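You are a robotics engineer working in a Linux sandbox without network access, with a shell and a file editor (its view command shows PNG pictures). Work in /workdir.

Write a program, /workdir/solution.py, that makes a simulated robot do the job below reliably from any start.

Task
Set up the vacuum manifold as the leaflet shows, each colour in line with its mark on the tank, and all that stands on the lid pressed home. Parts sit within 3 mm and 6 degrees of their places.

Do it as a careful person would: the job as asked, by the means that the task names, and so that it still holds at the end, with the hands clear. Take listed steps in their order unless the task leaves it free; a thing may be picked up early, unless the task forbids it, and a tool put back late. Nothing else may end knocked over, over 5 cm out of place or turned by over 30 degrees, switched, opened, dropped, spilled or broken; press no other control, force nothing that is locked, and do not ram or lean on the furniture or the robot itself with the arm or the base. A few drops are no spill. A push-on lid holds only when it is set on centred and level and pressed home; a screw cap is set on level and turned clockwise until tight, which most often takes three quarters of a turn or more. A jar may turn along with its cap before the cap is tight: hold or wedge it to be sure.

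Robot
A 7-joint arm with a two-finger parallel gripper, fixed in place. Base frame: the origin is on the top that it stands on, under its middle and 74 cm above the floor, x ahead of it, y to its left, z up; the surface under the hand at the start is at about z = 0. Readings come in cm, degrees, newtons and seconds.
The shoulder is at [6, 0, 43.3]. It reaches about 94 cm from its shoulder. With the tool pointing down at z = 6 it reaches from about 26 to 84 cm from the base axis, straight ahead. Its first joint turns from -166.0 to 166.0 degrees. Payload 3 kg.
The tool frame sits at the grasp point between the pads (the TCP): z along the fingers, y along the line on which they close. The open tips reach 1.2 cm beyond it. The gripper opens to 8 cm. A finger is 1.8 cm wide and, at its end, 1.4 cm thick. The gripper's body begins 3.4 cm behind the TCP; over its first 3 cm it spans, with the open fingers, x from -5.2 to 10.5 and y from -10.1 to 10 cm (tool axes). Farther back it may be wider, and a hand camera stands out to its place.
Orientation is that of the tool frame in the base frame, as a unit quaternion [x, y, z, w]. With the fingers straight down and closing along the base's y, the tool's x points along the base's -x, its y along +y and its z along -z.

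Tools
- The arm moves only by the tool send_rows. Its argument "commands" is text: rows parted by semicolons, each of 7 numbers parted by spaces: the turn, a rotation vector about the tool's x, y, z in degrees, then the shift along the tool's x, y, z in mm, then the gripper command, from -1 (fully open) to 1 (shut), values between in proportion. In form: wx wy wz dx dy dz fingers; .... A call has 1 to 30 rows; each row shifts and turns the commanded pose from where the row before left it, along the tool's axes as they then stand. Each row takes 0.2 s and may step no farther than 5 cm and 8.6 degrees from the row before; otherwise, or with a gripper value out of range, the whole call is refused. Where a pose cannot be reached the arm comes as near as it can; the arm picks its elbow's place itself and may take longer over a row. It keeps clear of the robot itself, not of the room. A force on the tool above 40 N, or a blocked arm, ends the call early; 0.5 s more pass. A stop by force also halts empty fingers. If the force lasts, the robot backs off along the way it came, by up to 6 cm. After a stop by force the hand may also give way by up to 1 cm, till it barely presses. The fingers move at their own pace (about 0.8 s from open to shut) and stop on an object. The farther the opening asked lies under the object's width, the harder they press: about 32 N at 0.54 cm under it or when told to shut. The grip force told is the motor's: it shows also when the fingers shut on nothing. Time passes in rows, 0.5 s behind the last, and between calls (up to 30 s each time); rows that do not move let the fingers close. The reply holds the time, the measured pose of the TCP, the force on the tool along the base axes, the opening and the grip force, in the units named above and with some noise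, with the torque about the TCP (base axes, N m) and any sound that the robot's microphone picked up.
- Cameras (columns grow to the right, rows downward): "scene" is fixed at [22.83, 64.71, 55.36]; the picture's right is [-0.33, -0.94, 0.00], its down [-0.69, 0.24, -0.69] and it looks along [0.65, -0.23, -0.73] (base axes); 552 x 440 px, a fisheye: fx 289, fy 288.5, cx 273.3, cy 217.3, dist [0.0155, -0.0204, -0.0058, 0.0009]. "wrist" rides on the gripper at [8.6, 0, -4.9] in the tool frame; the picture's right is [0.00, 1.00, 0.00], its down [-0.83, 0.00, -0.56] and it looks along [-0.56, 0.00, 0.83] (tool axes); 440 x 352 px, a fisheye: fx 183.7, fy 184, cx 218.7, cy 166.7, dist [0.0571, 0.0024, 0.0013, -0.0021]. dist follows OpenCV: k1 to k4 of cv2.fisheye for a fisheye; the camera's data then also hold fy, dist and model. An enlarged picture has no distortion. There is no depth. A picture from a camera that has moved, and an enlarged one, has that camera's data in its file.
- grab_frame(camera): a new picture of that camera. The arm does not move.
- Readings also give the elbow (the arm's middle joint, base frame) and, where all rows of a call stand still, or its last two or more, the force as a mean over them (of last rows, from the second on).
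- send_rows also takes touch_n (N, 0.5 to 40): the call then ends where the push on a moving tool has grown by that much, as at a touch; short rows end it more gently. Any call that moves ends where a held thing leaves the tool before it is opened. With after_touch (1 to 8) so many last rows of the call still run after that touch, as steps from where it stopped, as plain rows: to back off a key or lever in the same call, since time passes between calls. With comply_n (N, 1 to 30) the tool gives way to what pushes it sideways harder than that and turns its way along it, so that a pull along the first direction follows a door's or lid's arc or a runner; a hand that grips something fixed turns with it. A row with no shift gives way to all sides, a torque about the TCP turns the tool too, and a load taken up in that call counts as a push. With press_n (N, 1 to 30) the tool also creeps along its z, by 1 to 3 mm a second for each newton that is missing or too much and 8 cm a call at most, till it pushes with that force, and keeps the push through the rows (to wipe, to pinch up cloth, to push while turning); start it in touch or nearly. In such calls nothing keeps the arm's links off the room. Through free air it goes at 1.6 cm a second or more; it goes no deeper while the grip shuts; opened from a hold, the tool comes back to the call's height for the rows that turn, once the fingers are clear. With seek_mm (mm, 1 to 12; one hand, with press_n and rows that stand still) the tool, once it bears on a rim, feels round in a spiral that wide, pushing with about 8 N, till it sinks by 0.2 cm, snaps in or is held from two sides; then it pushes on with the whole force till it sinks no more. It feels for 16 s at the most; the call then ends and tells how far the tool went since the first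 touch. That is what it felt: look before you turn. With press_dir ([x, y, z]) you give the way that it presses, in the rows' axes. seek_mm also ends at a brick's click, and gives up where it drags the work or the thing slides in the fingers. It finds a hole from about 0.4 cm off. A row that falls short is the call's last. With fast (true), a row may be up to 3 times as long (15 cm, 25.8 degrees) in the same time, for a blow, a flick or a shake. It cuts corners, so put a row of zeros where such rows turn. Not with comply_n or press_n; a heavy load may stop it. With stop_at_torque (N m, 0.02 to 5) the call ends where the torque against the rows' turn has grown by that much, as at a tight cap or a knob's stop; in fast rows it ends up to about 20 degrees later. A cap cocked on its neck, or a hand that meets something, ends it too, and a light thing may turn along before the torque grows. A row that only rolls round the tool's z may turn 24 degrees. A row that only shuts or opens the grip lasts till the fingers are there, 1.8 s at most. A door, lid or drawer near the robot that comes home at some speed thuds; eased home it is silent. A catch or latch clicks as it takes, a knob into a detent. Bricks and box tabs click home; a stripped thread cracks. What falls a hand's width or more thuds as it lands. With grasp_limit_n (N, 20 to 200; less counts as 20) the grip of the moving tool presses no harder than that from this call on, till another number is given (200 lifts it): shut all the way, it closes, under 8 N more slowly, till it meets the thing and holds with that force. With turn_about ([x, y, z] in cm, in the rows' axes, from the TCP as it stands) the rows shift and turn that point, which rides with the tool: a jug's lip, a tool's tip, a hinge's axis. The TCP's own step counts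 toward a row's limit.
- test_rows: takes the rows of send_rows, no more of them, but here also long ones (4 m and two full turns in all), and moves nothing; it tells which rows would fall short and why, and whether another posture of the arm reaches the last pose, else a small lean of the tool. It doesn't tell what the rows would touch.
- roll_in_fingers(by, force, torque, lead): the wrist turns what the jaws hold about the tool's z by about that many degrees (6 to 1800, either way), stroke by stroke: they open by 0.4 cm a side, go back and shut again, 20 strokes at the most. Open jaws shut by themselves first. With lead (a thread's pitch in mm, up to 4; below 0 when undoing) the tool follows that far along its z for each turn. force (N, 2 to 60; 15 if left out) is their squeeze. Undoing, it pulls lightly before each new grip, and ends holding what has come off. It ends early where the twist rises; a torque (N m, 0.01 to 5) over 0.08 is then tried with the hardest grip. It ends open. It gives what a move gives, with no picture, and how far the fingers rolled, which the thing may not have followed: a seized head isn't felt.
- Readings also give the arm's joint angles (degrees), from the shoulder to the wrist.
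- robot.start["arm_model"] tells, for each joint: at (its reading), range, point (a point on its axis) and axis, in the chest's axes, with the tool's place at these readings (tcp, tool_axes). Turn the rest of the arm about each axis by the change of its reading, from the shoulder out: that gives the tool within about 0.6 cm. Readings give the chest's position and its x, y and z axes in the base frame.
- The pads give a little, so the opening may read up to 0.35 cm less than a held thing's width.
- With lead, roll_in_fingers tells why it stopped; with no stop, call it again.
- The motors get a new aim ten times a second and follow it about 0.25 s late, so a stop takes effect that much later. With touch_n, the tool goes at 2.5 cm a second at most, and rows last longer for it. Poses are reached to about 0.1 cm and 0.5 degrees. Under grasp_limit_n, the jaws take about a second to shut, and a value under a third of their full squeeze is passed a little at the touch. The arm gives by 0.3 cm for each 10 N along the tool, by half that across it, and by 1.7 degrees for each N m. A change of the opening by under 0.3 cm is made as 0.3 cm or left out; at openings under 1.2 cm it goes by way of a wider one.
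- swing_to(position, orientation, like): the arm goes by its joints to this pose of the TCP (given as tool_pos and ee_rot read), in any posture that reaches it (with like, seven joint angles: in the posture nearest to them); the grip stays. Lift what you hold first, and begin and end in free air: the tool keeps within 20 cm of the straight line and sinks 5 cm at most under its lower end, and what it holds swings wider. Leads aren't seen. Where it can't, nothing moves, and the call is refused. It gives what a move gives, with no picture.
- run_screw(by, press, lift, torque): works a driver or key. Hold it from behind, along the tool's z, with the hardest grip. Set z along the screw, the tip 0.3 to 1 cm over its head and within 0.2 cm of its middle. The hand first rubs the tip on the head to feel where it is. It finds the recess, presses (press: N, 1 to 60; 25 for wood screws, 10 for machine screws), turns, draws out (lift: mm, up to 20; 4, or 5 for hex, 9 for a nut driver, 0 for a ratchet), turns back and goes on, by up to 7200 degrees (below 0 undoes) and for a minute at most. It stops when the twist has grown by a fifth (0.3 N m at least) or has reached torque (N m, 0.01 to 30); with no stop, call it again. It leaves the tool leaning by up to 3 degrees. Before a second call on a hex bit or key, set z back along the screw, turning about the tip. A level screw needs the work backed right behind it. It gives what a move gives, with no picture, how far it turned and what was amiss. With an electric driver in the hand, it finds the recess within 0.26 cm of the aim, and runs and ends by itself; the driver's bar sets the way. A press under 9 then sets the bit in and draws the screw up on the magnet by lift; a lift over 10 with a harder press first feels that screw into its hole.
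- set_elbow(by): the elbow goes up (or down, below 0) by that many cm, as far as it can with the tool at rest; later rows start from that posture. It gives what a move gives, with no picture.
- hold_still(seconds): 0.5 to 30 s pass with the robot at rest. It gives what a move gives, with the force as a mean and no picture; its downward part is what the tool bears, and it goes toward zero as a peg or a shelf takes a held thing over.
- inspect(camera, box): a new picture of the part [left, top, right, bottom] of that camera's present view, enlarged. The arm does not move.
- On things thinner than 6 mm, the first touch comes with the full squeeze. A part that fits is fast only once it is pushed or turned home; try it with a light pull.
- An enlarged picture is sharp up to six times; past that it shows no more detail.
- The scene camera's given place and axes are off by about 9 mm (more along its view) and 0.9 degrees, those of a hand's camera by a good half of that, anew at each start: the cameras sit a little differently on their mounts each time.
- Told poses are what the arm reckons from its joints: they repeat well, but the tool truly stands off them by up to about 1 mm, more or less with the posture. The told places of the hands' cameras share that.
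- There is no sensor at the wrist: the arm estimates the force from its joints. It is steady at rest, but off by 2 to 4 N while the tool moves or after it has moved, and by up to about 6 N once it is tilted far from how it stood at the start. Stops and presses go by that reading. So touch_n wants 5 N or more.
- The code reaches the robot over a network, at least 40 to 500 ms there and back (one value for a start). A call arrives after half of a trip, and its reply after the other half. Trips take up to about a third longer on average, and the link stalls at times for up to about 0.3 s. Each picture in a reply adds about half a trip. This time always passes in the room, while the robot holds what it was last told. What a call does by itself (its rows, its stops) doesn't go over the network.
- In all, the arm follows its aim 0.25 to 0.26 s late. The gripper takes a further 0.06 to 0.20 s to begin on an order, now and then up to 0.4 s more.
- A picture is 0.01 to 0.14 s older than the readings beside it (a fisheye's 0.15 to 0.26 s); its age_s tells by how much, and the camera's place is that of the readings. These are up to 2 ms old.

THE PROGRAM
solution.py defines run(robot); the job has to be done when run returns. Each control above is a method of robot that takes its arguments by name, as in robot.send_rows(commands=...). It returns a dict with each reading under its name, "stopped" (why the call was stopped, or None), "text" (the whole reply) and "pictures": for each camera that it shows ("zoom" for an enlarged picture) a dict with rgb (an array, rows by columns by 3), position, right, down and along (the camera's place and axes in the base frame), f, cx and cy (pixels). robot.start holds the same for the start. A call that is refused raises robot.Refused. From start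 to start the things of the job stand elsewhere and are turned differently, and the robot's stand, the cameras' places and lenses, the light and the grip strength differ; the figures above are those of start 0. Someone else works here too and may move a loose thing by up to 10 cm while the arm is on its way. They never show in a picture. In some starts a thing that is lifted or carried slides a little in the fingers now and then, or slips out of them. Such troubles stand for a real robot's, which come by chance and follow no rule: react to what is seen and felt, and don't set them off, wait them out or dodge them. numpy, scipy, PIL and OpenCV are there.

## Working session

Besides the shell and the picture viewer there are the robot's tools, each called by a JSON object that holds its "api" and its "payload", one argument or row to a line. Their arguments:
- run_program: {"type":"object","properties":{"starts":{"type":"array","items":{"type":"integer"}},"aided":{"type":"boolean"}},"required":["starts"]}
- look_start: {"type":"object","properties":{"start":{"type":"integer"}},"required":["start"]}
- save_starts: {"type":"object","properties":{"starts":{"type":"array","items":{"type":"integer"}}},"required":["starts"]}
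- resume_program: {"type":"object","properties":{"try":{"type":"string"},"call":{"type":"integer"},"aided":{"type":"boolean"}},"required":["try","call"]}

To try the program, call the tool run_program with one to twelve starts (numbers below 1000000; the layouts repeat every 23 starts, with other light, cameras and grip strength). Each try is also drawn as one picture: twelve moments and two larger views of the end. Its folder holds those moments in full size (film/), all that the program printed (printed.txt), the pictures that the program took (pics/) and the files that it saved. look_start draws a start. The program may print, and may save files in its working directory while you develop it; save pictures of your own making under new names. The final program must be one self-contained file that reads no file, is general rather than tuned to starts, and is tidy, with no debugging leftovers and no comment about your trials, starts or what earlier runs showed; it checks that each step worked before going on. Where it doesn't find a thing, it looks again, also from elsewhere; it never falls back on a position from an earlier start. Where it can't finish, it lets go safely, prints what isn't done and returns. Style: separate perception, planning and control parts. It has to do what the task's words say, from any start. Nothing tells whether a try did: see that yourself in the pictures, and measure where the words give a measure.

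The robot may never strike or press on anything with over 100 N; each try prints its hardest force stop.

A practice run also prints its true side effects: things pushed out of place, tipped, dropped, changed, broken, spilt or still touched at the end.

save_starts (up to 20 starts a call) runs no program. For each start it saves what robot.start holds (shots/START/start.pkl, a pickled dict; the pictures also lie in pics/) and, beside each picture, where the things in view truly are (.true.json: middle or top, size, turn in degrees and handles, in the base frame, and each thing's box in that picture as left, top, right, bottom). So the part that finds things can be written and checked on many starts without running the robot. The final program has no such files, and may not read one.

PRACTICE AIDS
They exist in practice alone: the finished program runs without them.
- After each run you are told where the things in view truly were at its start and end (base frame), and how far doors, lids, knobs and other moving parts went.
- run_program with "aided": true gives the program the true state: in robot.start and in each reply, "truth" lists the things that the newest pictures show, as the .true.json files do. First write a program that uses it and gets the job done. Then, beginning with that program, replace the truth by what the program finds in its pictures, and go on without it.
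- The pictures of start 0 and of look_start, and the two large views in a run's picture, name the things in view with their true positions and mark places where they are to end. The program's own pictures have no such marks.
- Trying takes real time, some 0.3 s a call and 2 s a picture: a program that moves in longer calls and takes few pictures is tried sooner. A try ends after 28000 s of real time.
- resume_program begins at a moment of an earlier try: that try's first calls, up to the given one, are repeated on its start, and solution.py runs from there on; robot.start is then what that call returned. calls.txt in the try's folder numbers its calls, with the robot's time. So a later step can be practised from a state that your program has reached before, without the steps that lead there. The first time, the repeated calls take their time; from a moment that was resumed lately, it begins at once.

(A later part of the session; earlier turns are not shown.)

```bash
cd /workdir; cat src/d_plan.py src/e_control.py
```

```text
# ======================================================================================
# Planning
# ======================================================================================

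HIGHWAY, SWING_HEIGHT = 27.0, 36.0
EASY_RADII = (40.0, 64.0)
CARRIER_REACH = 80.5
OPENING_TO_TAKE, OPENING_TO_LEAVE = 1.2, 0.55
# Where to feel for a seat: at its place first, then on two rings round it.
PROBES = [np.eye(4)] + [shift(*radius * shift(yaw=first + turn)[:2, 0])
                        for radius, first in ((0.15, 0), (0.3, 30)) for turn in range(0, 360, 60)]


def joints_for(hand):
    """The joint angles for a pose with the elbow straight above the reach, or None."""
    twists = np.radians(np.arange(JOINT_RANGES[6, 0], JOINT_RANGES[6, 1], 1.0))
    fingers = hand[:3, 2]
    offsets = np.outer(np.sin(twists), hand[:3, 1]) - np.outer(np.cos(twists), hand[:3, 0])
    x, y, z = (hand[:3, 3] - HAND_LENGTH * fingers - WRIST_OFFSET * offsets
               - [*SHOULDER, SHOULDER_HEIGHT]).T
    upper, lower = np.hypot(ARM_LENGTHS, ELBOW_OFFSET)
    kinks = np.arctan2(ELBOW_OFFSET, ARM_LENGTHS)
    bend = np.arccos(np.clip((x * x + y * y + z * z - upper ** 2 - lower ** 2)
                             / (2 * upper * lower), -1, 1))
    azimuth, elbow = np.arctan2(y, x), bend + kinks.sum()
    shoulder = (np.arctan2(np.hypot(x, y), z) - kinks[0]
                - np.arctan2(lower * np.sin(bend), upper + lower * np.cos(bend)))
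    pitch = shoulder + elbow
    forearm = np.c_[np.sin(pitch) * np.cos(azimuth), np.sin(pitch) * np.sin(azimuth), np.cos(pitch)]
    across, hinge = np.c_[-np.sin(azimuth), np.cos(azimuth), 0 * x], np.cross(offsets, fingers)
    roll = np.arctan2((np.cross(across, hinge) * forearm).sum(1), (across * hinge).sum(1))
    wrist = np.arctan2((forearm * offsets).sum(1), forearm @ fingers)
    joints = np.degrees(np.c_[azimuth, shoulder, 0 * x, elbow, roll, wrist, twists])
    square = np.diff(np.sign((forearm * hinge).sum(1)), append=np.nan)
    joints = joints[(np.abs(square) > 0)
                    & ((joints > JOINT_RANGES[:, 0]) & (joints < JOINT_RANGES[:, 1])).all(1)]
    return joints[np.abs(joints[:, 4]).argmin()] if len(joints) else None


def reachable(hand):
    return joints_for(hand) is not None


def hand_skin(opening, load=()):
    """Points on the surface of the hand and of its load's blocks, in the tool frame."""
    return np.concatenate([block.skin(1.0) for block in HAND_BODY]
                          + [block.skin(0.4) for block in finger_blocks(opening)]
                          + [block.skin(0.7) for block in load])


def clearance(points, obstacles):
    """The least distance of the points from the obstacles and the table, up to 2 cm."""
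    points = np.asfortranarray(points)
    low, high = points.min(0), points.max(0)
    least = min(2.0, low[2])
    for block in obstacles:
        centre = block.pose[:3, 3]
        if np.linalg.norm(centre - np.clip(centre, low, high)) < np.linalg.norm(block.half) + least:
            least = min(least, block.distance(points).min())
    return least


def route(start, goal):
    """Poses from a high pose to where the arm has room to turn, and from there to the goal."""
    stops = [to_polar(pose) for pose in (start, start, goal, goal)]
    if np.abs(stops[0] - stops[3])[[1, 3, 4]].max() < 15:
        stops[1:3] = [stops[0]] * 2
    else:
        for stop in stops[1:3]:
            stop[0] = np.clip(stop[0], *EASY_RADII)
    legs = []
    for first, second in itertools.pairwise(stops):
        count = int(np.ceil(np.linalg.norm((second - first) / [4, 3.5, 4, 8, 8]) - 0.01))
        legs.append([from_polar(*stop) for stop in np.linspace(first, second, count + 1)[1:]])
    return legs[0], (legs[1] + legs[2])[:-1] + [goal]


def straightened(poses):
    """The poses without those that lie on the straight way between their neighbours."""
    kept = poses[:1]
    for pose, after in itertools.pairwise(poses[1:]):
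        part, whole = step_between(kept[-1], pose), step_between(kept[-1], after)
        share = np.clip(part @ whole / (whole @ whole + 1e-12), 0, 1)
        if np.linalg.norm(part - share * whole) > 0.01:
            kept.append(pose)
    return kept + poses[-1:]


def overhang(points):
    """How far the points reach in under the plate of the robot's stand."""
    x, y, z = apply(invert(STAND_PLATE.pose), points).T
    depth = np.minimum(STAND_PLATE.half[0] - np.abs(x), STAND_PLATE.half[1] - np.abs(y)) + 0.7
    return depth[z < 0].max(initial=0.0)


def way_up(hand, skin, obstacles, first_rise):
    """Poses up to the highway, sidestepping what hangs over the hand or what it holds."""
    start = raised(hand, first_rise)
    if not reachable(start):
        return None
    frontier = [(0, 0, (0, 0, 0, 0), [start], clearance(apply(start, skin), obstacles))]
    seen = set()
    moves = [(0, 0, 1, 0), (1, 0, 0, 0), (0, 1, 0, 0), (0, -1, 0, 0), (0, 0, 0, 1),
             (0, 0, 0, -1), (-1, 0, 0, 0)]
    radius, azimuth, z, twist, lean = to_polar(start)
    rest = invert(from_polar(radius, azimuth, z, twist, lean)) @ start
    while frontier and len(seen) < 400:
        _, sidesteps, cell, poses, room = heapq.heappop(frontier)
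        if cell in seen:
            continue
        seen.add(cell)
        if any(cell):
            outward, sideways, up, turn = cell
            pose = from_polar(radius + 1.5 * outward, azimuth + 86 * sideways / radius,
                              min(z + 2 * up, HIGHWAY), twist + 8 * turn, lean) @ rest
            needed, room = min(0.7, room - 0.05), clearance(apply(pose, skin), obstacles)
            if room < max(needed, 0.1) or not reachable(pose):
                continue
            poses = poses + [pose]
        if poses[-1][2, 3] > HIGHWAY - 0.01:
            return poses
        to_go = 2 * overhang(apply(poses[-1], skin)) + 1e-6 * len(seen)
        for move in moves:
            after, cost = tuple(np.add(cell, move)), sidesteps + 1 - move[2]
            heapq.heappush(frontier, (cost + to_go - 1.5 * after[2], cost, after, poses, room))
    return None


def awkwardness(hand, heading, skin, obstacles):
    """The cost of a hand pose: askew, twisted or cramped. It is infinite where it can't be."""
    joints = joints_for(hand)
    room = 0 if joints is None else clearance(apply(hand, skin), obstacles)
    if room < 0.1:
        return np.inf
    folded = max(0.0, joints[3] - 162) + max(0.0, -10 - joints[5])
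    return (0.05 * abs(wrapped(2 * heading)) + 0.02 * abs(joints[6]) + 0.05 * abs(joints[4])
            + folded + 60 * max(0.0, 0.7 - room))


def is_slanted(hand):
    """Whether the fingers are nearer to level than to pointing down."""
    return bool(tilt_of(hand) < 135)


def view_from(hand):
    """The pose on the highway from which the camera sees where the hand is to go."""
    return at_height(hand @ shift(z=-8 * is_slanted(hand)), HIGHWAY)


def grips(thing):
    """The leans at which a thing can be held, each with its headings and the TCP's place."""
    kind = thing.kind
    if not thing.toppled:
        headings = range(0, 360, 180 if kind is CARRIER else 15)
        return [(lean, headings, [0, 0, kind.grip + abs(lean) * kind.lean_rise])
                for lean in range(-40, 29, 4)]
    options = []
    for lean, back in itertools.product(range(-100, 101, 5), (0.4, kind.height / 3)):
        sin, cos = np.abs(shift(yaw=lean)[1, :2])
        over_axis = FINGER_TIP * sin + 0.9 * cos + 0.2 - kind.width / 2
        if abs(lean) > 45 and kind.height - back > 2.0 + (kind is TAP):
            options.append((lean, [180 * (lean < 0)], [-over_axis, 0, kind.height - back]))
    return options


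# hand: the tool's pose in the thing's frame; way_in: from the highway down to the grasp;
# way_out: from the grasp up to the highway.
Grasp = namedtuple("Grasp", "hand way_in way_out")


class Planner:
    """Chooses grasps, and ways to and from them, that the arm reaches and that are free."""

    def __init__(self, bench):
        self.bench = bench

    def way_out(self, hand, opening):
        """Poses from wherever the hand is up to the highway, with what it holds."""
        load = [block for thing in self.bench.held() for block in thing.blocks(thing.seat)]
        return (way_up(hand, hand_skin(opening, load), self.bench.blocks(), 1.0)
                or [at_height(hand, HIGHWAY)])

    def placing(self, thing, in_thing, target, keyed):
        """What it costs to bring a thing held so to the target, and the target's best turn."""
        skin = hand_skin(thing.kind.width + OPENING_TO_LEAVE, [WRIST] * is_slanted(in_thing))
        obstacles = [*self.bench.blocks(self.bench.family(thing)),
                     BEHIND_TANK.placed(self.bench.tank.pose)]
        options = []
        for heading in ([heading_of(in_thing)] if keyed else range(0, 360, 15)):
            turned = target @ shift(yaw=heading - heading_of(in_thing))
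            hand = turned @ in_thing
            if reachable(at_height(hand, HIGHWAY)) and reachable(view_from(hand)):
                options.append((awkwardness(hand, heading, skin, obstacles), turned))
        return min(options, key=lambda option: option[0], default=(np.inf, None))

    @staticmethod
    def keyings(kind):
        """A thing that can be turned on its seat may, if need be, be set down askew."""
        return (True, False) if kind in POINTERS else (kind.keyed,)

    def place(self, thing, target):
        """The target, turned so that the hand can bring the thing that it holds to it."""
        for keyed in self.keyings(thing.kind):
            cost, turned = self.placing(thing, invert(thing.seat), target, keyed)
            if cost < np.inf:
                return turned
        raise Stuck(f"the {thing.name} cannot be brought to its place")

    def holds(self, thing, target, keyed):
        """The tool's poses in the thing's frame that suit its place and the target, best first."""
        kind, skin = thing.kind, hand_skin(thing.kind.width + OPENING_TO_TAKE)
        others = self.bench.blocks(self.bench.family(thing))
        options = []
        for lean, headings, point in grips(thing):
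            to_place = None
            for heading in headings:
                in_thing = hand_pose(point, heading, lean)
                cost = abs(lean) + awkwardness(thing.pose @ in_thing, heading, skin, others)
                if cost < np.inf and (keyed or to_place is None):
                    to_place = self.placing(thing, in_thing, target, keyed)[0]
                if cost < np.inf and to_place < np.inf:
                    options.append((cost + to_place, in_thing))
        return [in_thing for _, in_thing in sorted(options, key=lambda option: option[0])]

    def grasp(self, thing, target):
        """The most upright grasp that takes the thing from its place and to the target."""
        kind, others = thing.kind, self.bench.blocks(self.bench.family(thing))
        for keyed in self.keyings(kind):
            for in_thing in self.holds(thing, target, keyed)[:40]:
                hand = thing.pose @ in_thing
                way_in = way_up(hand, hand_skin(kind.width + OPENING_TO_TAKE),
                                others + thing.blocks(), kind.height - kind.grip + 2)
                way_out = way_in and way_up(
                    hand, hand_skin(kind.width, thing.blocks(invert(in_thing))), others,
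                    thing.depth() + 0.8)
                if way_out:
                    return Grasp(in_thing, way_in[::-1] + [hand], way_out)
        raise Stuck(f"there is no free way to the {thing.name}")

    def haul(self, carrier):
        """Poses to grip a far carrier by its near end, and to leave it within easy reach."""
        others, skin = self.bench.blocks([carrier]), hand_skin(8.0)
        body = np.concatenate([block.skin(1.0) for block in carrier.own_blocks])
        outward = shift(yaw=to_polar(carrier.pose)[1])
        moves = sorted(itertools.product(range(-2, -15, -1), range(-9, 10, 3), [0]),
                       key=np.linalg.norm)
        grips = [hand_pose([x, 0, CARRIER_TOP], heading, lean) for lean, x, heading
                 in itertools.product((0, -14, 14, -28, 28), (-9, 9, -6, 6), (0, 180))]
        for move in moves:
            moved = shift(*apply(outward, move)) @ carrier.pose
            if to_polar(moved)[0] > CARRIER_REACH or clearance(
                    apply(raised(moved, 2), body), others) < 1.0:
                continue
            for hands in ([carrier.pose @ grip, moved @ grip] for grip in grips):
                if all(awkwardness(hand, 0, skin, others) < 15
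                       and reachable(at_height(hand, HIGHWAY)) for hand in hands):
                    return hands
        raise Stuck("the carrier is out of reach")

    def upright(self, thing, height, opening, turn=0.0):
        """The hand on a seated thing's axis, in its frame, with room to turn by an angle."""
        def cost(heading):
            return sum(awkwardness(thing.pose @ hand_pose([0, 0, height], end), end + askew,
                                   skin, others) for end in (heading, heading + turn))

        skin, askew = hand_skin(opening), yaw_of(thing.seat)
        others = self.bench.blocks(self.bench.family(thing))
        heading = min(np.arange(0, 360, 15) - turn / 2 - askew, key=cost)
        if cost(heading) == np.inf:
            raise Stuck(f"the hand has no room over the {thing.name}")
        return hand_pose([0, 0, height], heading)


def overhead(point, heading, back=0.0):
    """A pose on the highway, turned to about that heading, its camera so far behind a point."""
    radius, azimuth = to_polar(shift(*point))[:2]
    to_middle = shift(yaw=azimuth)[:2, 0] * np.sign(np.mean(EASY_RADII) - radius)
    for turn, by in sorted(itertools.product(range(-180, 180, 20), (0, 3, 6, 9, 12)),
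                           key=lambda option: abs(option[0]) + 8 * option[1]):
        pose = hand_pose([*point[:2] + by * to_middle, HIGHWAY], heading + turn)
        if reachable(pose @ shift(x=back - CAMERA_OFFSET)):
            return pose @ shift(x=back - CAMERA_OFFSET)
    raise Trouble("the camera cannot be brought over the place")


# ======================================================================================
# Control
# ======================================================================================

class Arm:
    """Moves the tool and the fingers, and keeps their latest readings."""

    def __init__(self, robot):
        self.robot = robot
        self.fingers = -1.0
        self.gripped = None
        self.snaps = self.knocks = 0
        self._note(robot.start)
        self.aim = self.pose

    def _note(self, reply):
        self.pose = shift(*reply["tool_pos"])
        self.pose[:3, :3] = Rotation.from_quat(reply["ee_rot"]).as_matrix()
        self.opening, self.joints = reply["opening"], reply["joint angles"]
        self.listen(reply)

    def listen(self, reply):
        """Counts the push fits that snap home, less those that pop out again."""
        for line in reply["text"].splitlines():
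            if line.startswith("heard"):
                self.snaps += line.count("snap") - line.count("pop")

    def _send(self, steps, **options):
        """Runs steps of the tool; tells why they were stopped, if they were."""
        stopped = None
        for first in range(0, len(steps), 30):
            rows = [[*step[3:], *(10 * step[:3]), self.fingers] for step in steps[first:first + 30]]
            reply = self.robot.send_rows(
                commands=";".join(" ".join(f"{x:.4f}" for x in row) for row in rows), **options)
            self._note(reply)
            stopped = reply["stopped"]
            if stopped:
                break
        if stopped or not steps[-1].any():
            self.aim = self.pose
        self._check_grip()
        return stopped

    def _check_grip(self):
        if self.gripped and self.opening < self.gripped - 0.45:
            self.gripped = None
            raise Dropped("it slipped out of the fingers")

    def _knocked(self, why):
        """The arm has met something unforeseen; it is not sent against it time and again."""
        self.knocks += 1
        raise (Trouble if self.knocks < 3 else Stuck)(f"the arm was {why.partition(';')[0]}")

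    def follow(self, poses, stride=4.5, touch=None, rest=0, ease_in=False):
        """Goes through the poses, then rests for some rows. False if it touched on the way."""
        chain = [self.aim]
        for last, pose in itertools.pairwise(straightened([self.aim, *poses])):
            whole = step_between(last, pose)
            count = int(np.ceil(max(np.linalg.norm(whole[:3]) / stride,
                                    np.linalg.norm(whole[3:]) / 8.3, 1e-3)))
            shares = np.arange(1, count + 1) / count
            if ease_in and len(chain) == 1:
                shares = np.r_[0.15 / count, 0.45 / count, shares]
            chain += [last @ nudge(whole * share) for share in shares]
        steps, last = [step_between(*pair) for pair in itertools.pairwise(chain)], chain[-1]
        self.aim = last
        stopped = self._send(steps + [np.zeros(6)] * rest, **({"touch_n": touch} if touch else {}))
        if stopped and not touch:
            self._knocked(stopped)
        if not stopped and np.linalg.norm((last - self.pose)[:3, 3]) > 0.7:
            self.aim = self.pose
            raise Trouble("the arm fell short of its aim")
        return not stopped

    def travel(self, way, goals):
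        """Goes up the way, high over the bench to the first goal, and on through the others."""
        to_room, onward = route(way[-1] if way else self.aim, goals[0])
        if way or to_room:
            self.follow(way + to_room)
        if not all(map(reachable, onward)) and (is_slanted(self.aim) or is_slanted(goals[0])):
            self.follow([at_height(self.aim, SWING_HEIGHT)])
            if self.swing(at_height(goals[0], SWING_HEIGHT)):
                onward = goals[:1]
        elif abs(self.joints[2]) > 15:
            self.swing(self.aim)
        self.follow([*onward, *goals[1:]], rest=4)

    def swing(self, pose):
        """Goes to a pose by the joints, the elbow straight above the reach; False if it can't."""
        joints = joints_for(pose)
        if joints is None:
            return False
        try:
            reply = self.robot.swing_to(
                position=pose[:3, 3].tolist(), like=joints.tolist(),
                orientation=Rotation.from_matrix(pose[:3, :3]).as_quat().tolist())
        except self.robot.Refused:
            return False
        self._note(reply)
        self.aim = self.pose
        self._check_grip()
        if reply["stopped"]:
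            self._knocked(reply["stopped"])
        return True

    def set_fingers(self, opening):
        """Has the fingers go to an opening during the next move."""
        self.gripped = None
        self.fingers = float(np.clip(1 - opening / 4, -1, 1))

    def open_to(self, opening):
        self.set_fingers(opening)
        self._send([np.zeros(6)])

    def grip(self, width):
        """Shuts the fingers; True if they hold something of that width."""
        self.open_to(0)
        if -0.4 < self.opening - width < 0.25:
            self.gripped = self.opening
        return self.gripped is not None

    def press(self, force, rows):
        """Pushes straight down; the aim slants inward because the arm yields outward."""
        way = shift(yaw=to_polar(self.aim)[1])[:3, :3] @ [-0.22, 0, -1]
        self._send([np.zeros(6)] * rows, press_n=force,
                   press_dir=(way @ self.aim[:3, :3]).tolist())

    def press_home(self, snaps):
        """Presses ever harder, then eases off; True once so many snaps have been counted."""
        for force in (20, 26, 30):
            self.press(force, 6)
            if self.snaps >= snaps:
                break
        self.press(2, 5)
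        return self.snaps >= snaps


class Pilot:
    """Takes the hand from place to place by way of the highway."""

    def __init__(self, arm, planner):
        self.arm, self.planner = arm, planner

    def go_to(self, *goals):
        """Goes up from wherever the hand is, over to a high pose, and on through others."""
        low = self.arm.aim[2, 3] < HIGHWAY - 1
        self.arm.travel(self.planner.way_out(self.arm.aim, self.arm.opening) if low else [], goals)
```

```bash
cd /workdir; cat src/f_job.py
```

```text
# ======================================================================================
# Looking round: where to put the camera, and what its pictures say of the bench
# ======================================================================================

class Lookout:
    """Finds the things on the bench and keeps their places up to date."""

    def __init__(self, pilot, eye, bench):
        self.pilot, self.arm, self.eye, self.bench = pilot, pilot.arm, eye, bench

    def overviews(self, near):
        """Brings the camera high over a place, then elsewhere, but never far from the tank."""
        radius, azimuth = to_polar(near)[:2]
        middle = azimuth if self.bench.tank.pose is None else to_polar(self.bench.tank.pose)[1]
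        first = np.clip(radius, 46, 66), np.clip(azimuth - middle, -22, 22)
        for reach, turn in (first, (52, 22), (52, -22), (42, 0), (66, 0)):
            self.pilot.go_to(from_polar(reach, middle + turn, 40, 0, -20))
            yield

    def candidates(self, thing, near, base=0.0):
        """Places where a flat thing seems to stand, each with an enlarged picture of it."""
        family = self.bench.family(thing.root())
        for _ in self.overviews(near):
            picture, hiding = self.eye.wide(), self.bench.blocks(family)
            for pose, fit in self.eye.search(picture, thing.outline, thing.level, hiding,
                                             np.r_[picture.told[:2, 3], base], 50, 6):
                taken = [other.pose for other in self.bench.things
                         if other.holder is None and other.pose is not None and other not in family]
                if fit.support < 0.3 or any(np.linalg.norm((pose - other)[:2, 3]) < 7
                                            for other in taken):
                    continue
                closer = self.eye.zoom(thing.corners(pose))
                pose, fit = self.eye.fit([closer], thing.outline, pose, hiding + thing.blocks(pose),
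                                         [2, 2, 0.3, 0.02, 0.02, 5], 0.6)
                if fit.support > 0.55:
                    yield pose, closer
        raise Stuck(f"the {thing.name} is nowhere to be seen")

    def survey(self):
        bench = self.bench
        self.arm.follow([at_height(self.arm.aim, 40)])
        for pose, _ in self.candidates(bench.tank, self.arm.aim):
            bench.tank.put(at_height(pose, 0))
            if self.study_tank():
                break
        for thing in (bench.lid, bench.carrier):
            thing.put(at_height(next(self.candidates(thing, bench.tank.pose))[0], 0))
        plans = dict(TRAY_PLANS)
        for pose, closer in self.candidates(make_tray(), bench.tank.pose):
            self.read_tray(at_height(pose, 0), closer, plans)
            if not plans:
                break

    def study_tank(self):
        """Calibrates the camera on the tank's rim and reads which way round its marks run."""
        tank, pictures = self.bench.tank, []
        azimuth = to_polar(tank.pose)[1]
        lengthwise = azimuth + wrapped(2 * (yaw_of(tank.pose) - azimuth)) / 2
        for turn, back in ((0, 0), (-70, 5), (70, 5)):
            hand = hand_pose([*tank.pose[:2, 3], HIGHWAY], lengthwise + turn) @ shift(x=back)
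            if reachable(hand):
                self.pilot.go_to(hand)
                pictures.append(self.eye.zoom(tank.corners()))
        if not self.eye.calibrate(pictures, tank):
            return False
        patch = np.array([[x, -4.0, MARK_HEIGHT + z] for x in (-0.6, 0, 0.6) for z in (-0.2, 0.2)])
        for pose, picture in itertools.product((tank.pose, tank.pose @ shift(yaw=180)), pictures):
            camera = self.eye.camera(picture)
            if (invert(pose) @ camera)[1, 3] < -8 and all(
                    colour_shares(picture, camera, apply(pose @ shift(x), patch))[colour] > 0.4
                    for colour, x in STATIONS.items()):
                tank.put(pose)
                return True
        return False

    def read_colours(self, picture, kind, poses):
        """The colours of four parts that stand at the poses, and how plainly they show."""
        camera, shares = self.eye.camera(picture), []
        for pose in poses:
            x, y, _ = apply(invert(pose), camera[:3, 3])
            x, y = np.array([x, y]) * kind.width / 2 / np.hypot(x, y)
            band = [[x, y, z] for z in np.linspace(*COLOURED_BANDS[kind], 8)]
            shares.append(colour_shares(picture, camera, apply(pose, band)))
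        totals = sorted((sum(share[colour] for share, colour in zip(shares, order)), order)
                        for order in itertools.permutations(HUES))
        return totals[-1][1], totals[-1][0] - totals[-2][0]

    def read_tray(self, pose, picture, plans):
        """Tells by its parts which tray this is and which way round, and notes them."""
        for name, turned in itertools.product(plans, (pose, pose @ shift(yaw=180))):
            tray, parts, plainness = make_tray(), [], []
            tray.name = name
            tray.put(turned)
            for kind, seats in plans[name].items():
                colours = [None] * len(seats)
                if kind in COLOURED_BANDS:
                    colours, plain = self.read_colours(picture, kind, [turned @ s for s in seats])
                    plainness.append(plain)
                for seat, colour in zip(seats, colours):
                    parts.append(make_part(kind, colour))
                    parts[-1].holder, parts[-1].seat = tray, seat
            if min(plainness) < 0.5:
                continue
            self.bench.things += [tray, *parts]
            turned, fit = self.eye.fit([picture], self.bench.outline(tray), turned,
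                                       self.bench.blocks(), [0.3, 0.3, 0.08, 0.01, 0.01, 1], 0.2)
            if fit.support > 0.55:
                tray.put(turned)
                del plans[name]
                return
            del self.bench.things[-1 - len(parts):]

    def look_from_sides(self, points, heading):
        """Two slanting pictures of some points, from the right and the left of a heading."""
        pictures = []
        for side in (-90, 90):
            self.pilot.go_to(overhead(points.mean(0), heading + side, 10))
            pictures.append(self.eye.zoom(points))
        return pictures

    def find(self, thing, seats):
        """Finds a lost thing again: first in such of the seats as are near, then anywhere."""
        last = thing.holder, thing.seat
        for holder, seat in seats:
            if holder is None or np.linalg.norm((holder.pose @ seat - thing.pose)[:2, 3]) > 12:
                continue
            region = Block(holder.pose @ seat @ shift(z=3), [6 if thing.small else 12, 6, 3])
            pictures = self.look_from_sides(region.corners(), yaw_of(self.bench.tank.pose))
            if thing.small:
                self.locate(holder.landmark(), pictures, 0.8)
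            thing.holder, thing.seat, thing.toppled = holder, seat, False
            if self.stands_right(thing, pictures):
                return
            thing.holder, thing.seat = last
        if thing.small:
            self.find_fallen(thing)
        else:
            self.find_moved(thing)

    def find_moved(self, thing):
        """Searches the table for something large, along with all that it bears."""
        bench, root = self.bench, thing.root()
        root.put(at_height(shift(*root.pose[:3, 3], yaw_of(root.pose)), 0))
        mark = bench.lid if bench.lid.holder is root else root
        before = mark.pose
        pose, _ = next(self.candidates(mark, before, before[2, 3]))
        if mark.kind is None and abs(wrapped(yaw_of(pose) - yaw_of(before))) > 90:
            pose = pose @ shift(yaw=180)
        mark.seen_at(at_height(pose, before[2, 3]))

    def find_fallen(self, part):
        """Searches the table and the trays round the place where a small part was lost."""
        near, others = part.pose, self.bench.blocks([part])
        for _ in self.overviews(near):
            guesses = []
            for offset in ((0, 0), *itertools.product((-13, 13), repeat=2)):
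                centre = near[:2, 3] + offset
                picture = self.eye.zoom_at([*centre, 0], 11)
                for posture, base in itertools.product(postures(part), (0, TRAY_TOP)):
                    guesses += [(fit.support * fit.count, posture, pose) for pose, fit
                                in self.eye.search(picture, posture.outline, posture.level,
                                                   others, np.r_[centre, base], 11, 3)]
            tried = []
            for score, posture, pose in sorted(guesses, key=lambda guess: -guess[0]):
                place = pose[:3, 3]
                if score < 18 or any(np.linalg.norm(place - old) < 1 for old in tried):
                    continue
                tried.append(place)
                if len(tried) <= 4 and self.confirm(part, posture, pose, others):
                    return
        raise Stuck(f"the {part.name} has fallen and is nowhere to be seen")

    def confirm(self, part, posture, pose, others):
        """Looks from two sides at where a part seems to have fallen, and notes it if it has."""
        pictures = self.look_from_sides(part.corners(pose @ posture.part_pose), yaw_of(pose))
        pose, fit = self.eye.fit(pictures, posture.outline, pose, others, [1, 1, 1, 0.01, 6, 8], 0.7)
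        middle = apply(pose @ posture.part_pose, [[0, 0, part.kind.height / 2]])
        found = fit.support > 0.45 and fit.count > 40 and clearance(middle, others) > 0.3
        if found:
            part.put(pose @ posture.part_pose)
            part.toppled = tilt_of(part.pose) > 45
        return found

    def locate(self, thing, pictures, reach):
        """Notes where a large thing stands now; tells how far from where it was thought to be."""
        root = thing.root()
        root.put(at_height(root.pose, 0))
        spread = [1, 1, 0.08 if len(pictures) == 1 else 0.02, 0.01, 0.01, 3]
        pose, fit = self.eye.fit(pictures, self.bench.outline(thing), thing.pose,
                                 self.bench.blocks(), spread, reach)
        if fit.support < 0.42 or fit.count < 30:
            if len(pictures) == 1:
                raise Lost(thing)
            return self.locate(thing, pictures[1:], 2 * reach)
        moved = np.abs(thing.corners(pose) - thing.corners()).max()
        thing.seen_at(pose)
        return moved

    def locate_held(self, thing, loosely=False):
        """Notes how far a thing has slid down between the fingers.

        A large thing shows enough edges to tell its tilt as well; a small one is let tilt
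        only if it is to be fitted loosely.
        """
        turns = range(-30, 31) if thing.kind is LID else [0]
        poses = [raised(thing.pose, -by) @ shift(yaw=turn)
                 for by in np.arange(-0.14, 1.7, 0.07) for turn in turns]
        picture = self.eye.zoom(np.r_[thing.corners(), thing.corners(raised(thing.pose, -1.7))])
        pose = self.eye.sweep(picture, thing.outline.rims(), poses,
                              self.bench.blocks() + self.eye.hand_blocks(), 0.06)
        if np.abs(thing.corners(pose) - thing.corners()).max() > 0.25:
            thing.put(pose, self.arm)
            picture = self.eye.zoom(thing.corners())
        if loosely or not thing.small:
            pose, fit = self.eye.fit([picture], thing.outline, thing.pose, self.bench.blocks(),
                                     [0.05, 0.03, 0.2, 0.3, 1, 1], 0.35, self.arm.pose)
            if fit.support > 0.4:
                thing.put(pose, self.arm)

    def beside_tank(self, hand):
        """Two poses, high and lower, from which the hand's load hides little of the tank."""
        tank = self.bench.tank
        rim, options = apply(tank.pose, tank.outline.rows[:, 0]), []
        for x, y, turn, z in itertools.product((0, -8, 8), (-16, -20, -24), range(-60, 61, 20),
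                                               (HIGHWAY, 22)):
            aside = tank.pose @ shift(x, y, 0, turn) @ invert(tank.pose)
            views = [at_height(aside @ hand, height) for height in (HIGHWAY, z, z - 4)]
            if all(map(reachable, views)):
                shown = min(self.eye.would_show(view, rim) for view in views[1:])
                options.append((shown + 0.01 * (y + z - abs(x)) - 0.004 * abs(turn), views))
        return max(options, key=lambda option: option[0])[1]

    def stands_right(self, thing, pictures):
        """Whether the pictures show a thing on its seat, all the way down and level."""
        rise, lean = (0.15, 1.2) if thing.kind is LID else (0.5, 5.0)
        pose, fit = self.eye.fit(pictures, thing.outline, thing.pose, self.bench.blocks(),
                                 [0.25, 0.25, 0.3, 1.5, 1.5, 2], 0.5)
        off = step_between(thing.pose, pose)
        return (fit.support > 0.42 and fit.count > 24 * len(pictures) and np.hypot(*off[:2]) < 0.6
                and off[2] < rise and np.hypot(*off[3:5]) < lean)

    def is_seated(self, thing):
        """Looks at a thing that has just been set down, and from two sides if in doubt."""
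        return self.stands_right(thing, [self.eye.zoom(thing.corners())]) or self.stands_right(
            thing, self.look_from_sides(thing.corners(), yaw_of(self.bench.tank.pose)))

    def read_turn(self, thing):
        """Notes from above which way the lever or the needle of a part on the lid points."""
        lid, pointer = self.bench.lid, POINTERS[thing.kind]
        self.pilot.go_to(overhead(thing.pose[:3, 3] - 2.5 * lid.pose[:3, 1],
                                  heading_of(self.arm.aim)))
        self.locate(lid, [self.eye.zoom_at(thing.pose[:3, 3], 6)], 0.7)
        picture = self.eye.zoom(thing.corners())
        around = Outline().join(self.bench.outline(lid), invert(thing.seat))
        pose, _ = self.eye.fit([picture], around, thing.pose, self.bench.blocks(),
                               [0.2, 0.2, 0.05, 0.01, 0.01, 0.01], 0.15)
        body = thing.blocks(pose)[:1]
        turned = [pose @ shift(yaw=turn) for turn in range(0, 360, 2)]
        pose = self.eye.sweep(picture, pointer, turned, body, 0.04)
        pose, fit = self.eye.fit([picture], pointer, pose, body,
                                 [0.04, 0.04, 0.03, 0.01, 0.01, 3], 0.06)
        if fit.support < 0.4:
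            raise Lost(thing)
        thing.seat = thing.seat @ shift(yaw=yaw_of(invert(thing.pose) @ pose))


# ======================================================================================
# The job
# ======================================================================================

ATTEMPTS = 8
Step = namedtuple("Step", "thing holder seat")


def leaflet_steps(bench):
    """What goes where, in the leaflet's order."""
    tank, carrier, lid = bench.tank, bench.carrier, bench.lid
    steps = [Step(carrier, tank, shift(z=TANK_FLOOR))]
    steps += [Step(*bench.parts(VIAL, colour), carrier, shift(x, 0, CARRIER_FLOOR))
              for colour, x in STATIONS.items()]
    steps.append(Step(lid, tank, shift(z=TANK_RIM - LID.entry)))
    steps.append(Step(*bench.parts(GAUGE), lid, shift(z=SOCKET_TOP - GAUGE.entry)))
    steps += [Step(stopper, lid, shift(x, 0, PORT_TOP - STOPPER.entry))
              for stopper, x in zip(bench.parts(STOPPER), END_PORTS)]
    steps += [Step(*bench.parts(TAP, colour), lid, shift(x, 0, PORT_TOP - TAP.entry))
              for colour, x in STATIONS.items()]
    steps += [Step(*bench.parts(CARTRIDGE, colour), *bench.parts(TAP, colour),
                   shift(z=TAP.height - CARTRIDGE.entry)) for colour in STATIONS]
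    return steps


class Job:
    """Takes each thing, puts it in its place and checks that it sits as it should."""

    def __init__(self, robot):
        self.arm, self.bench = Arm(robot), Bench()
        self.eye, self.planner = Eye(robot, self.arm, self.bench), Planner(self.bench)
        self.pilot = Pilot(self.arm, self.planner)
        self.lookout = Lookout(self.pilot, self.eye, self.bench)
        self.origin, self.way_back = (None, None), []
        self.snaps_due = 0
        self.missed = False

    def take(self, thing, target):
        """Grips a thing so that it can be brought to the target, and lifts it."""
        arm, kind = self.arm, thing.kind
        if kind is CARRIER and not self.planner.holds(thing, target, True):
            self.haul(thing)
        grasp, planned = self.planner.grasp(thing, target), thing.pose
        high = sum(pose[2, 3] > grasp.way_in[-1][2, 3] + 5.5 for pose in grasp.way_in)
        arm.set_fingers(kind.width + OPENING_TO_TAKE)
        self.pilot.go_to(*grasp.way_in[:high])
        picture, landmark = self.eye.zoom_at(planned[:3, 3] + [0, 0, 2], 6), thing.landmark()
        if landmark and self.lookout.locate(landmark, [picture], 0.6) > 1.0:
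            raise Trouble(f"the {thing.name} has been moved")
        moved = thing.pose @ invert(planned)
        if not arm.follow([moved @ pose for pose in grasp.way_in[high - 1:]], 0.5, touch=8):
            raise Trouble(f"the hand touched something on its way to the {thing.name}")
        if not arm.grip(kind.width):
            arm.open_to(kind.width + OPENING_TO_TAKE)
            raise Lost(thing)
        self.origin = thing.holder, thing.seat
        thing.put(thing.pose, arm)
        thing.seat[1, 3] = 0.0
        self.way_back = [moved @ pose for pose in grasp.way_out[::-1]] + [arm.pose]
        arm.follow(self.way_back[-2::-1], stride=3.0, ease_in=True)

    def put_back(self, thing):
        """Takes the held thing back the way it came, and lets go of it there."""
        self.pilot.go_to(self.way_back[0])
        self.arm.follow(self.way_back, stride=0.3, touch=8)
        thing.holder, thing.seat = self.origin
        self.arm.open_to(thing.kind.width + OPENING_TO_TAKE)

    def haul(self, carrier):
        """Draws a carrier that stands too far off nearer, by its near end."""
        arm, (start, end) = self.arm, self.planner.haul(carrier)
        arm.set_fingers(8.0)
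        self.pilot.go_to(at_height(start, HIGHWAY), raised(start, 6))
        if self.lookout.locate(carrier, [self.eye.zoom(carrier.corners())], 0.6) > 0.6:
            raise Trouble("the carrier has been moved")
        try:
            if not arm.follow([start], 0.5, touch=8) or not arm.grip(CARRIER_WIDTH):
                raise Trouble("the fingers did not get hold of the carrier's end")
            arm.follow([raised(start, 0.2), raised(end, 0.2), end], 0.5, touch=12)
            carrier.put(at_height(arm.pose @ invert(start) @ carrier.pose, 0))
        finally:
            arm.open_to(8.0)

    def bring(self, thing, holder, seat):
        """Brings the held thing over its seat; tells where the hand is once it is home."""
        def hand(rise):
            return raised(holder.pose @ seat, rise) @ invert(thing.seat)

        landmark, before, into_tank = holder.landmark(), holder.pose, holder is self.bench.tank
        slanted = is_slanted(hand(0))
        if into_tank:
            views, region = self.lookout.beside_tank(hand(0)), holder.corners()
        else:
            views = [view_from(hand(0))]
            region = Block(raised(holder.pose @ seat, thing.kind.entry), [7, 7, 1]).corners()
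        self.pilot.go_to(views[0])
        pictures = [self.eye.zoom(region)]
        self.lookout.locate(landmark, pictures, 0.8)
        if not slanted:
            self.lookout.locate_held(thing)
        views = [holder.pose @ invert(before) @ view for view in views]
        if not into_tank:
            views += [at_height(hand(0), HIGHWAY), hand(thing.kind.entry + 1.2)]
        self.arm.follow(views, rest=3)
        pictures.append(self.eye.zoom(region))
        self.lookout.locate(landmark, pictures, 0.25)
        if into_tank:
            self.arm.follow([at_height(hand(0), 21), hand(thing.kind.entry + 1.8)], rest=3)
        if not slanted:
            self.lookout.locate_held(thing, self.missed)
        return hand(0)

    def lower(self, kind, home):
        """Lowers the held thing into its seat, if need be by feel; True if it went in."""
        arm = self.arm
        for probe in PROBES:
            above = probe @ raised(home, kind.entry + 0.4)
            arm.follow([above], stride=1.0, rest=1)
            arm.aim = above
            arm.follow([at_height(above, home[2, 3] - 0.05 * kind.push)],
                       stride=0.2 if kind.entry < 2 else 0.5, touch=kind.push)
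            if kind.slack < (arm.pose - home)[2, 3] < kind.entry - 0.1:
                arm.press(kind.push + 3, 5)
            if (arm.pose - home)[2, 3] < kind.slack + 0.1:
                return True
            arm.follow([above], stride=1.0)
        return False

    def let_go(self, kind):
        self.arm.open_to(kind.width + OPENING_TO_LEAVE)
        self.arm.follow([raised(self.arm.aim, 7)], ease_in=True, rest=2)

    def put(self, thing, holder, seat):
        """Sets the held thing into a seat and lets go. A round push fit is pressed home."""
        seat = invert(holder.pose) @ self.planner.place(thing, holder.pose @ seat)
        home = self.bring(thing, holder, seat)
        is_in = self.lower(thing.kind, home)
        if is_in and thing.kind.snaps and thing.kind not in POINTERS:
            is_in = self.arm.press_home(self.snaps_due)
        if not is_in:
            self.arm.follow([at_height(self.arm.aim, home[2, 3] + thing.kind.entry + 1.5)], 1.0)
            self.missed = True
            raise Trouble(f"the {thing.name} did not go in")
        thing.holder, thing.seat, thing.toppled = holder, seat, False
        self.let_go(thing.kind)

    def hover(self, thing, height, opening, turn=0.0):
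        """Brings the upright hand over a part on the lid; tells its pose at that height."""
        in_thing = self.planner.upright(thing, height, opening, turn)
        self.arm.set_fingers(opening)
        self.pilot.go_to(at_height(thing.pose @ in_thing, HIGHWAY))
        self.lookout.locate(self.bench.lid, [self.eye.zoom_at(thing.pose[:3, 3], 7)], 0.8)
        hand = thing.pose @ in_thing
        self.arm.follow([at_height(hand, HIGHWAY), raised(hand, 2.5)], rest=1)
        return hand

    def press_on(self, thing):
        """Presses a part home with the tips of the shut fingers."""
        hand = self.hover(thing, thing.kind.height + FINGER_TIP, 0.0)
        if self.arm.follow([raised(hand, -0.6)], stride=0.3, touch=7):
            raise Lost(thing)
        self.arm.press_home(self.snaps_due)
        self.arm.follow([raised(self.arm.aim, 5)], ease_in=True)

    def twist(self, thing, angle):
        """Turns a seated part about its axis, stroke by stroke."""
        arm, kind, strokes = self.arm, thing.kind, int(np.ceil(abs(angle) / 36))
        opening = kind.width + OPENING_TO_LEAVE
        hand = self.hover(thing, kind.grip, opening, angle / strokes)
        for _ in range(strokes):
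            if not arm.follow([hand], stride=0.5, touch=8):
                raise Trouble(f"the hand touched something on its way to the {thing.name}")
            try:
                if not arm.grip(kind.width):
                    raise Trouble(f"the fingers did not get hold of the {thing.name}")
                arm.follow([arm.aim @ shift(yaw=-angle / strokes)], rest=2)
            finally:
                arm.open_to(opening)
        thing.seat = thing.seat @ shift(yaw=angle)
        arm.follow([raised(arm.aim, 5)], ease_in=True)

    def settle(self, thing, seat):
        """Sees to it that a seated part points the right way, and that all parts are fast."""
        for twists_left in (3, 2, 1, 0) if thing.kind in POINTERS else ():
            self.lookout.read_turn(thing)
            angle = wrapped(yaw_of(seat) - yaw_of(thing.seat))
            if abs(angle) < (3 if twists_left else 6):
                break
            if not twists_left:
                raise Stuck(f"the {thing.name} does not turn to its place")
            self.twist(thing, angle)
        topmost = [part for part in self.bench.family(self.bench.lid)[1:]
                   if self.bench.family(part) == [part]]
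        for part in sorted(topmost, key=lambda part: part is not thing):
            if self.arm.snaps < self.snaps_due:
                self.press_on(part)
        if self.arm.snaps < self.snaps_due:
            raise Stuck(f"the {thing.name} has not snapped home")

    def move(self, thing, holder, seat):
        if thing.holder is not self.arm:
            self.take(thing, holder.pose @ seat)
        self.put(thing, holder, seat)

    def carry_out(self, thing, holder, seat):
        """Does one step of the leaflet, and goes on from where it stands after each trouble."""
        self.snaps_due = max(self.snaps_due, self.arm.snaps) + thing.kind.snaps
        self.missed, sits_wrong, lost = False, False, []
        home = thing.holder, thing.seat
        for _ in range(ATTEMPTS):
            try:
                if thing.holder is self.arm and not thing.small:
                    self.put_back(thing)
                while lost:
                    self.lookout.find(lost[-1], [(holder, seat), home] * (lost[-1] is thing))
                    lost.pop()
                if thing.kind is VIAL and thing.toppled:
                    self.move(thing, *home)
                if sits_wrong or thing.holder is not holder:
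                    sits_wrong = False
                    self.move(thing, holder, seat)
                sits_wrong = not thing.kind.snaps and not self.lookout.is_seated(thing)
                if sits_wrong:
                    raise Trouble(f"the {thing.name} does not sit right")
                return self.settle(thing, seat)
            except Trouble as trouble:
                print(f"Trying again, because {trouble}.")
                if isinstance(trouble, Dropped) and thing.holder is self.arm:
                    thing.put(thing.pose)
                    lost.append(thing)
                elif isinstance(trouble, Lost):
                    lost.append(trouble.thing)
        raise Stuck(f"the {thing.name} could not be put in its place")

    def withdraw(self):
        """Gives up whatever the hand still holds, and takes the hand clear of the work."""
        for thing in self.bench.held():
            self.put_back(thing)
        self.pilot.go_to(at_height(self.arm.aim, 34))

    def run(self):
        """Does the job as far as it can be done, and says what is left."""
        problems, left = (Stuck, Trouble, self.arm.robot.Refused), None
        try:
            self.lookout.survey()
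            left = leaflet_steps(self.bench)
            while left:
                self.carry_out(*left[0])
                left.pop(0)
            print("The manifold is set up.")
        except problems as problem:
            names = "all parts" if left is None else ", ".join(step.thing.name for step in left)
            print(f"Stopped, because {problem}. Not in place: {names}.")
        try:
            self.withdraw()
        except problems as problem:
            print(f"The hand is not clear of the work, because {problem}.")


def run(robot):
    Job(robot).run()
```

```bash
cd /workdir; cat dev/hooks.py; cat dev/build.sh; cat dev/t_hand2.py; ls; ls runs 2>/dev/null | tail -30
```

```text
# ---------------------------------------------------------------- DEV HOOKS
import pickle, time, traceback, builtins, sys
np.set_printoptions(precision=2, suppress=True, linewidth=220)
DEV = dict(log=[], n=0, truth=None, job=None, t0=time.process_time(), w0=time.time(), txt=[], F=None, events=[])


def _say(*a):
    DEV["txt"].append("[%d %.0f] " % (DEV["n"], DEV.get("t", 0)) + " ".join(str(x) for x in a))


def print(*a):
    _say("PRINT", *a); DEV["events"].append("%d %s" % (DEV["n"], " ".join(str(x) for x in a)[:160]))


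def event(*a):
    _say("EVENT", *a); DEV["events"].append("%d %s" % (DEV["n"], " ".join(str(x) for x in a)[:160]))


class Spy:
    def __init__(s, robot):
        s.r = robot; s.start = robot.start; s.Refused = robot.Refused

    def __getattr__(s, name):
        f = getattr(s.r, name)

        def call(**kw):
            r = f(**kw); DEV["n"] += 1; DEV["t"] = r.get("time_s", DEV.get("t", 0)); DEV["F"] = r.get("wrist_force", DEV["F"])
            if r.get("truth"): DEV["truth"] = r["truth"]
            extra = [l for l in r["text"].split("\n") if l and l.split(":")[0] not in (
                "time_s", "tool_pos", "ee_rot", "wrist_force", "torque", "opening", "finger_force", "joint angles", "elbow",
                "chest position", "chest axes", "stops so far")]
            if name == "send_rows":
                extra = [l.split("; the commanded")[0][:200] for l in extra if not (l.startswith("ran") or "mean" in l or l.startswith("joints allow"))]
                extra = [l.replace("the force on the tool changed by as much as was asked", "TOUCH") for l in extra]
                if extra or "press_n" in kw: _say("      ~", kw.get("press_n", ""), extra, r["tool_pos"], "F", r["wrist_force"], "op", r["opening"])
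                for l in extra:
                    if "limit" in l or "pop" in l or "thud" in l or "left" in l or "reach" in l or "blocked" in l: event(l[:70], r["joint angles"])
            elif name == "swing_to": _say("SWING", DEV.get("J"), r["joint angles"], np.array(r["tool_pos"]) - kw["position"], r["stopped"])
            if "joint angles" in r: DEV["J"] = r["joint angles"]
            if name != "send_rows" and "heard" in r["text"]: event(name, [l for l in extra if "heard" in l])
            return r
        return call


def wrap(cls, name):
    old = getattr(cls, name)
    def deco(f):
        setattr(cls, name, lambda self, *a, **k: f(old, self, *a, **k))
    return deco


def keep(tag, pictures, eye, outline, pose0, pose, blocks, sup, name="", **more):
    p = pictures[-1]
    pack = lambda bl: [(b.pose, b.half, b.rounding, b.clear) for b in bl]
    DEV["log"].append(dict(tag="%d %s" % (DEV["n"], tag), pic=p.data, mount=eye.mount, outline=outline.rows, tubes=outline.tubes, pose0=pose0, pose=pose,
                           blocks=pack(blocks + p.riders), nriders=len(p.riders), hand=eye.arm.pose, sup=sup, truth=DEV["truth"], name=name, **more))


@wrap(Eye, "fit")
def _(old, self, pictures, outline, pose, blocks, spread, reach, pivot=None):
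    new, f = old(self, pictures, outline, pose, blocks, spread, reach, pivot)
    if "dist" not in pictures[-1].data and sys._getframe(2).f_code.co_name != "<genexpr>":
        who = sys._getframe(2); th = who.f_locals.get("thing") or who.f_locals.get("part"); tag = "%s %s" % (who.f_code.co_name, th.name if th else "")
        _say("   fit", tag, "sup %.2f n %d" % (f.support, f.count), f.values)
        keep(tag, pictures, self, outline, pose, new, blocks, f.support, th.name if th else "", spread=spread, reach=reach, pivot=pivot)
    return new, f


@wrap(Eye, "sweep")
def _(old, self, picture, outline, poses, blocks, reach):
    new = old(self, picture, outline, poses, blocks, reach)
    who = sys._getframe(2); th = who.f_locals.get("thing")
    if who.f_code.co_name == "locate_held":
        _say("   sweep", th.name, step_between(th.pose, new)[[2, 5]])
        keep("sweep " + th.name, [picture], self, outline, th.pose, new, blocks, 0, th.name)
    return new


@wrap(Eye, "calibrate")
def _(old, self, pictures, tank):
    ok = old(self, pictures, tank)
    _say("calibrate", ok, step_between(np.eye(4), self.mount), tank.pose[:3, 3], yaw_of(tank.pose))
    if not ok: event("calibration failed")
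    return ok


@wrap(Planner, "grasp")
def _(old, self, thing, *a, **k):
    g = old(self, thing, *a, **k)
    _say("GRASP", thing.name, to_polar(thing.pose @ g.hand), "ways", len(g.way_in), len(g.way_out))
    return g


CENTRES = dict(carrier=(0, 0, 3.2), vial=(0, 0, 2.9), lid=(0, 0, 1.9), gauge=(0, 0, 1.85), stopper=(0, 0, 1.25), tap=(0, -.3, 1.9), cartridge=(0, 0, 3.3))


def true_of(thing, far=3):
    T = DEV["truth"]
    if not T: return None
    T = T["things"] if isinstance(T, dict) else T
    me = apply(thing.pose, CENTRES[thing.kind.name])
    c = [t for t in T if thing.name in t["name"] and np.linalg.norm(me - t["centre"]) < far]
    return min(c, key=lambda t: np.linalg.norm(me - t["centre"])) if c else None


def report(thing, tag):
    t = true_of(thing)
    if t:
        d = (np.array(t["centre"]) - apply(thing.pose, CENTRES[thing.kind.name])) @ DEV["job"].arm.pose[:3, :3]
        dy = wrapped(t["yaw"] - yaw_of(thing.pose))
        bad = np.abs(d).max() > 0.25 or abs(t["tilt"] - tilt_of(thing.pose)) > 2 or (thing.kind.keyed and abs(dy) > 2.5)
        (event if bad else _say)("   TRUE", tag, thing.name, d, "yaw %.1f tilt %s/%.1f" % (dy, t["tilt"], tilt_of(thing.pose)))


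@wrap(Lookout, "locate_held")
def _(old, self, thing, *a):
    seat = thing.seat.copy()
    r = old(self, thing, *a)
    new = thing.seat; thing.seat = seat; report(thing, "held"); thing.seat = new
    if not np.allclose(new, seat):
        report(thing, "held-after"); d = step_between(seat, new)
        if np.abs(d[:3]).max() > .2 or thing.kind not in (LID, CARRIER): event("slid", thing.name, d)
    return r


@wrap(Lookout, "stands_right")
def _(old, self, thing, *a):
    r = old(self, thing, *a); report(thing, "seated")
    if not r: event("not right", thing.name, DEV["txt"][-2 if DEV["truth"] else -1].split("sup")[-1])
    return r


@wrap(Lookout, "read_turn")
def _(old, self, thing):
    old(self, thing); _say("TURN", thing.name, "%.1f" % yaw_of(thing.seat)); report(thing, "turn")


@wrap(Job, "lower")
def _(old, self, kind, home):
    _say("   lower", kind.name, "home", home[:3, 3]); n = DEV["n"]
    r = old(self, kind, home)
    _say("   LOWERED", kind.name, r, (self.arm.pose - home)[:3, 3], DEV["F"])
    if DEV["n"] - n > 2: event("sought", kind.name, r, (self.arm.pose - home)[:3, 3])
    return r


for _n in ("twist",):
    @wrap(Job, _n)
    def _(old, self, thing, *a, _n=_n):
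        event(_n, thing.name, *["%.1f" % x for x in a]); return old(self, thing, *a)


@wrap(Job, "press_on")
def _(old, self, thing):
    n = self.arm.snaps; old(self, thing)
    (_say if self.arm.snaps > n and thing.kind in POINTERS else event)("press_on", thing.name, self.arm.snaps - n)


@wrap(Job, "__init__")
def _(old, self, robot):
    old(self, robot); DEV["job"] = self


_run = run


def run(robot):
    try:
        _run(Spy(robot))
    except Exception:
        _say(traceback.format_exc()); DEV["events"].append(traceback.format_exc()[-600:])
    for t in DEV["job"].bench.things:
        if t.holder is None and t.pose is not None: _say("END", t.name, t.pose[:3, 3], "%.1f" % yaw_of(t.pose))
    pickle.dump(DEV["log"], open("log.pkl", "wb"))
    _say("cpu %.0f wall %.0f snaps %d" % (time.process_time() - DEV["t0"], time.time() - DEV["w0"], DEV["job"].arm.snaps))
    open("log.txt", "w").write("\n".join(DEV["txt"]) + "\n"); open("events.txt", "w").write("\n".join(DEV["events"]) + "\n")
    builtins.print("snaps", DEV["job"].arm.snaps, "events", len(DEV["events"]))
#!/bin/bash
cd /workdir; cat src/a_base.py src/b_models.py src/c_percept.py src/d_plan.py src/e_control.py src/f_job.py > solution.py
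if [ "$1" != final ]; then cat dev/hooks.py >> solution.py; [ -n "$1" ] && cat "$1" >> solution.py; fi
python3 -m pyflakes solution.py 2>/dev/null; python3 -c "import ast;ast.parse(open('solution.py').read())"; wc -l solution.py
import sys; A=sys.argv[1:]; sys.argv=sys.argv[:1]
exec(open('/workdir/dev/view.py').read().split("if __name__")[0])
import time,collections
KINDS={k.name:k for k in (VIAL,GAUGE,STOPPER,TAP,CARTRIDGE)}
CEN=dict(vial=(0,0,2.9),gauge=(0,0,1.85),stopper=(0,0,1.25),tap=(0,-.3,1.9),cartridge=(0,0,3.3))
def entries(pat):
    for run in sorted(glob.glob('/workdir/runs/'+pat)):
        run=run.split('/')[-1]
        try: L=load(run)
        except Exception: continue
        for l in L:
            if ' sweep ' in l['tag'] and l['name'].split()[-1] in KINDS: yield run,l
def setup(l):
    w=l['name'].split(); part=make_part(KINDS[w[-1]],w[0] if len(w)>1 else None)
    p,o,bl,e=unpack(l); return part,p,bl,e
def truth(l,part,pose):
    t=l['truth']; t=t['things'] if isinstance(t,dict) else t
    me=apply(pose,CEN[part.kind.name]); c=[x for x in t or [] if part.name in x['name'] and np.linalg.norm(me-x['centre'])<2]
    return c[0] if c else None
if __name__=='__main__':
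    S=collections.defaultdict(list); ims=[];lab=[]
    for run,l in entries(A[0]):
        part,p,bl,e=setup(l); hand=l['hand']; pose0=l['pose0']
        t=truth(l,part,pose0)
        if t is None: continue
        d=(np.array(t['centre'])-apply(pose0,CEN[part.kind.name]))@hand[:3,:3]
        if np.abs(d).max()>.2 or t['tilt']>1: continue
        p.riders=[]; own=part.blocks(pose0)
        pose,f=e.fit([p],part.outline,pose0,bl+own,[0.05,0.1,0.1,.01,2,0.01],0.25,hand)
        foot=(pose-pose0)[:3,3]@hand[:3,:3]
        S[part.kind.name].append([f.support,f.count,*f.values[[0,1,2,4]],foot[0],foot[2],d[0],d[2]])
        if abs(f.values[4])>1.3 and part.kind is not STOPPER and len(ims)<12: ims.append(draw(p,part.outline,bl+own,e,pose,pose0,gain=1.3)); lab.append(run[9:]+" "+l["tag"]+" %.2f %.1f"%(f.support,f.values[4]))
    print('sup n | dx dy dz tilt | footx footz | true dx dz')
    for k,v in S.items():
        v=np.array(v); print(k,len(v),'\n mean',v.mean(0),'\n std ',v.std(0),'\n min ',v.min(0),'\n max ',v.max(0))
    if ims: mont(ims,4,440,labels=lab)
dev
pics
runs
shots
solution.py
src
src_old
src_old2
src_old3
src_old4
start0
v
015_start5
015_start8
016_start0
016_start11
016_start15
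016_start16
016_start18
016_start2
016_start22
016_start4
016_start6
016_start9
017_start23
017_start24
017_start25
017_start26
017_start27
017_start28
018_start29
018_start30
018_start31
018_start32
018_start33
018_start34
018_start35
018_start36
018_start37
018_start38
018_start39
018_start40
```

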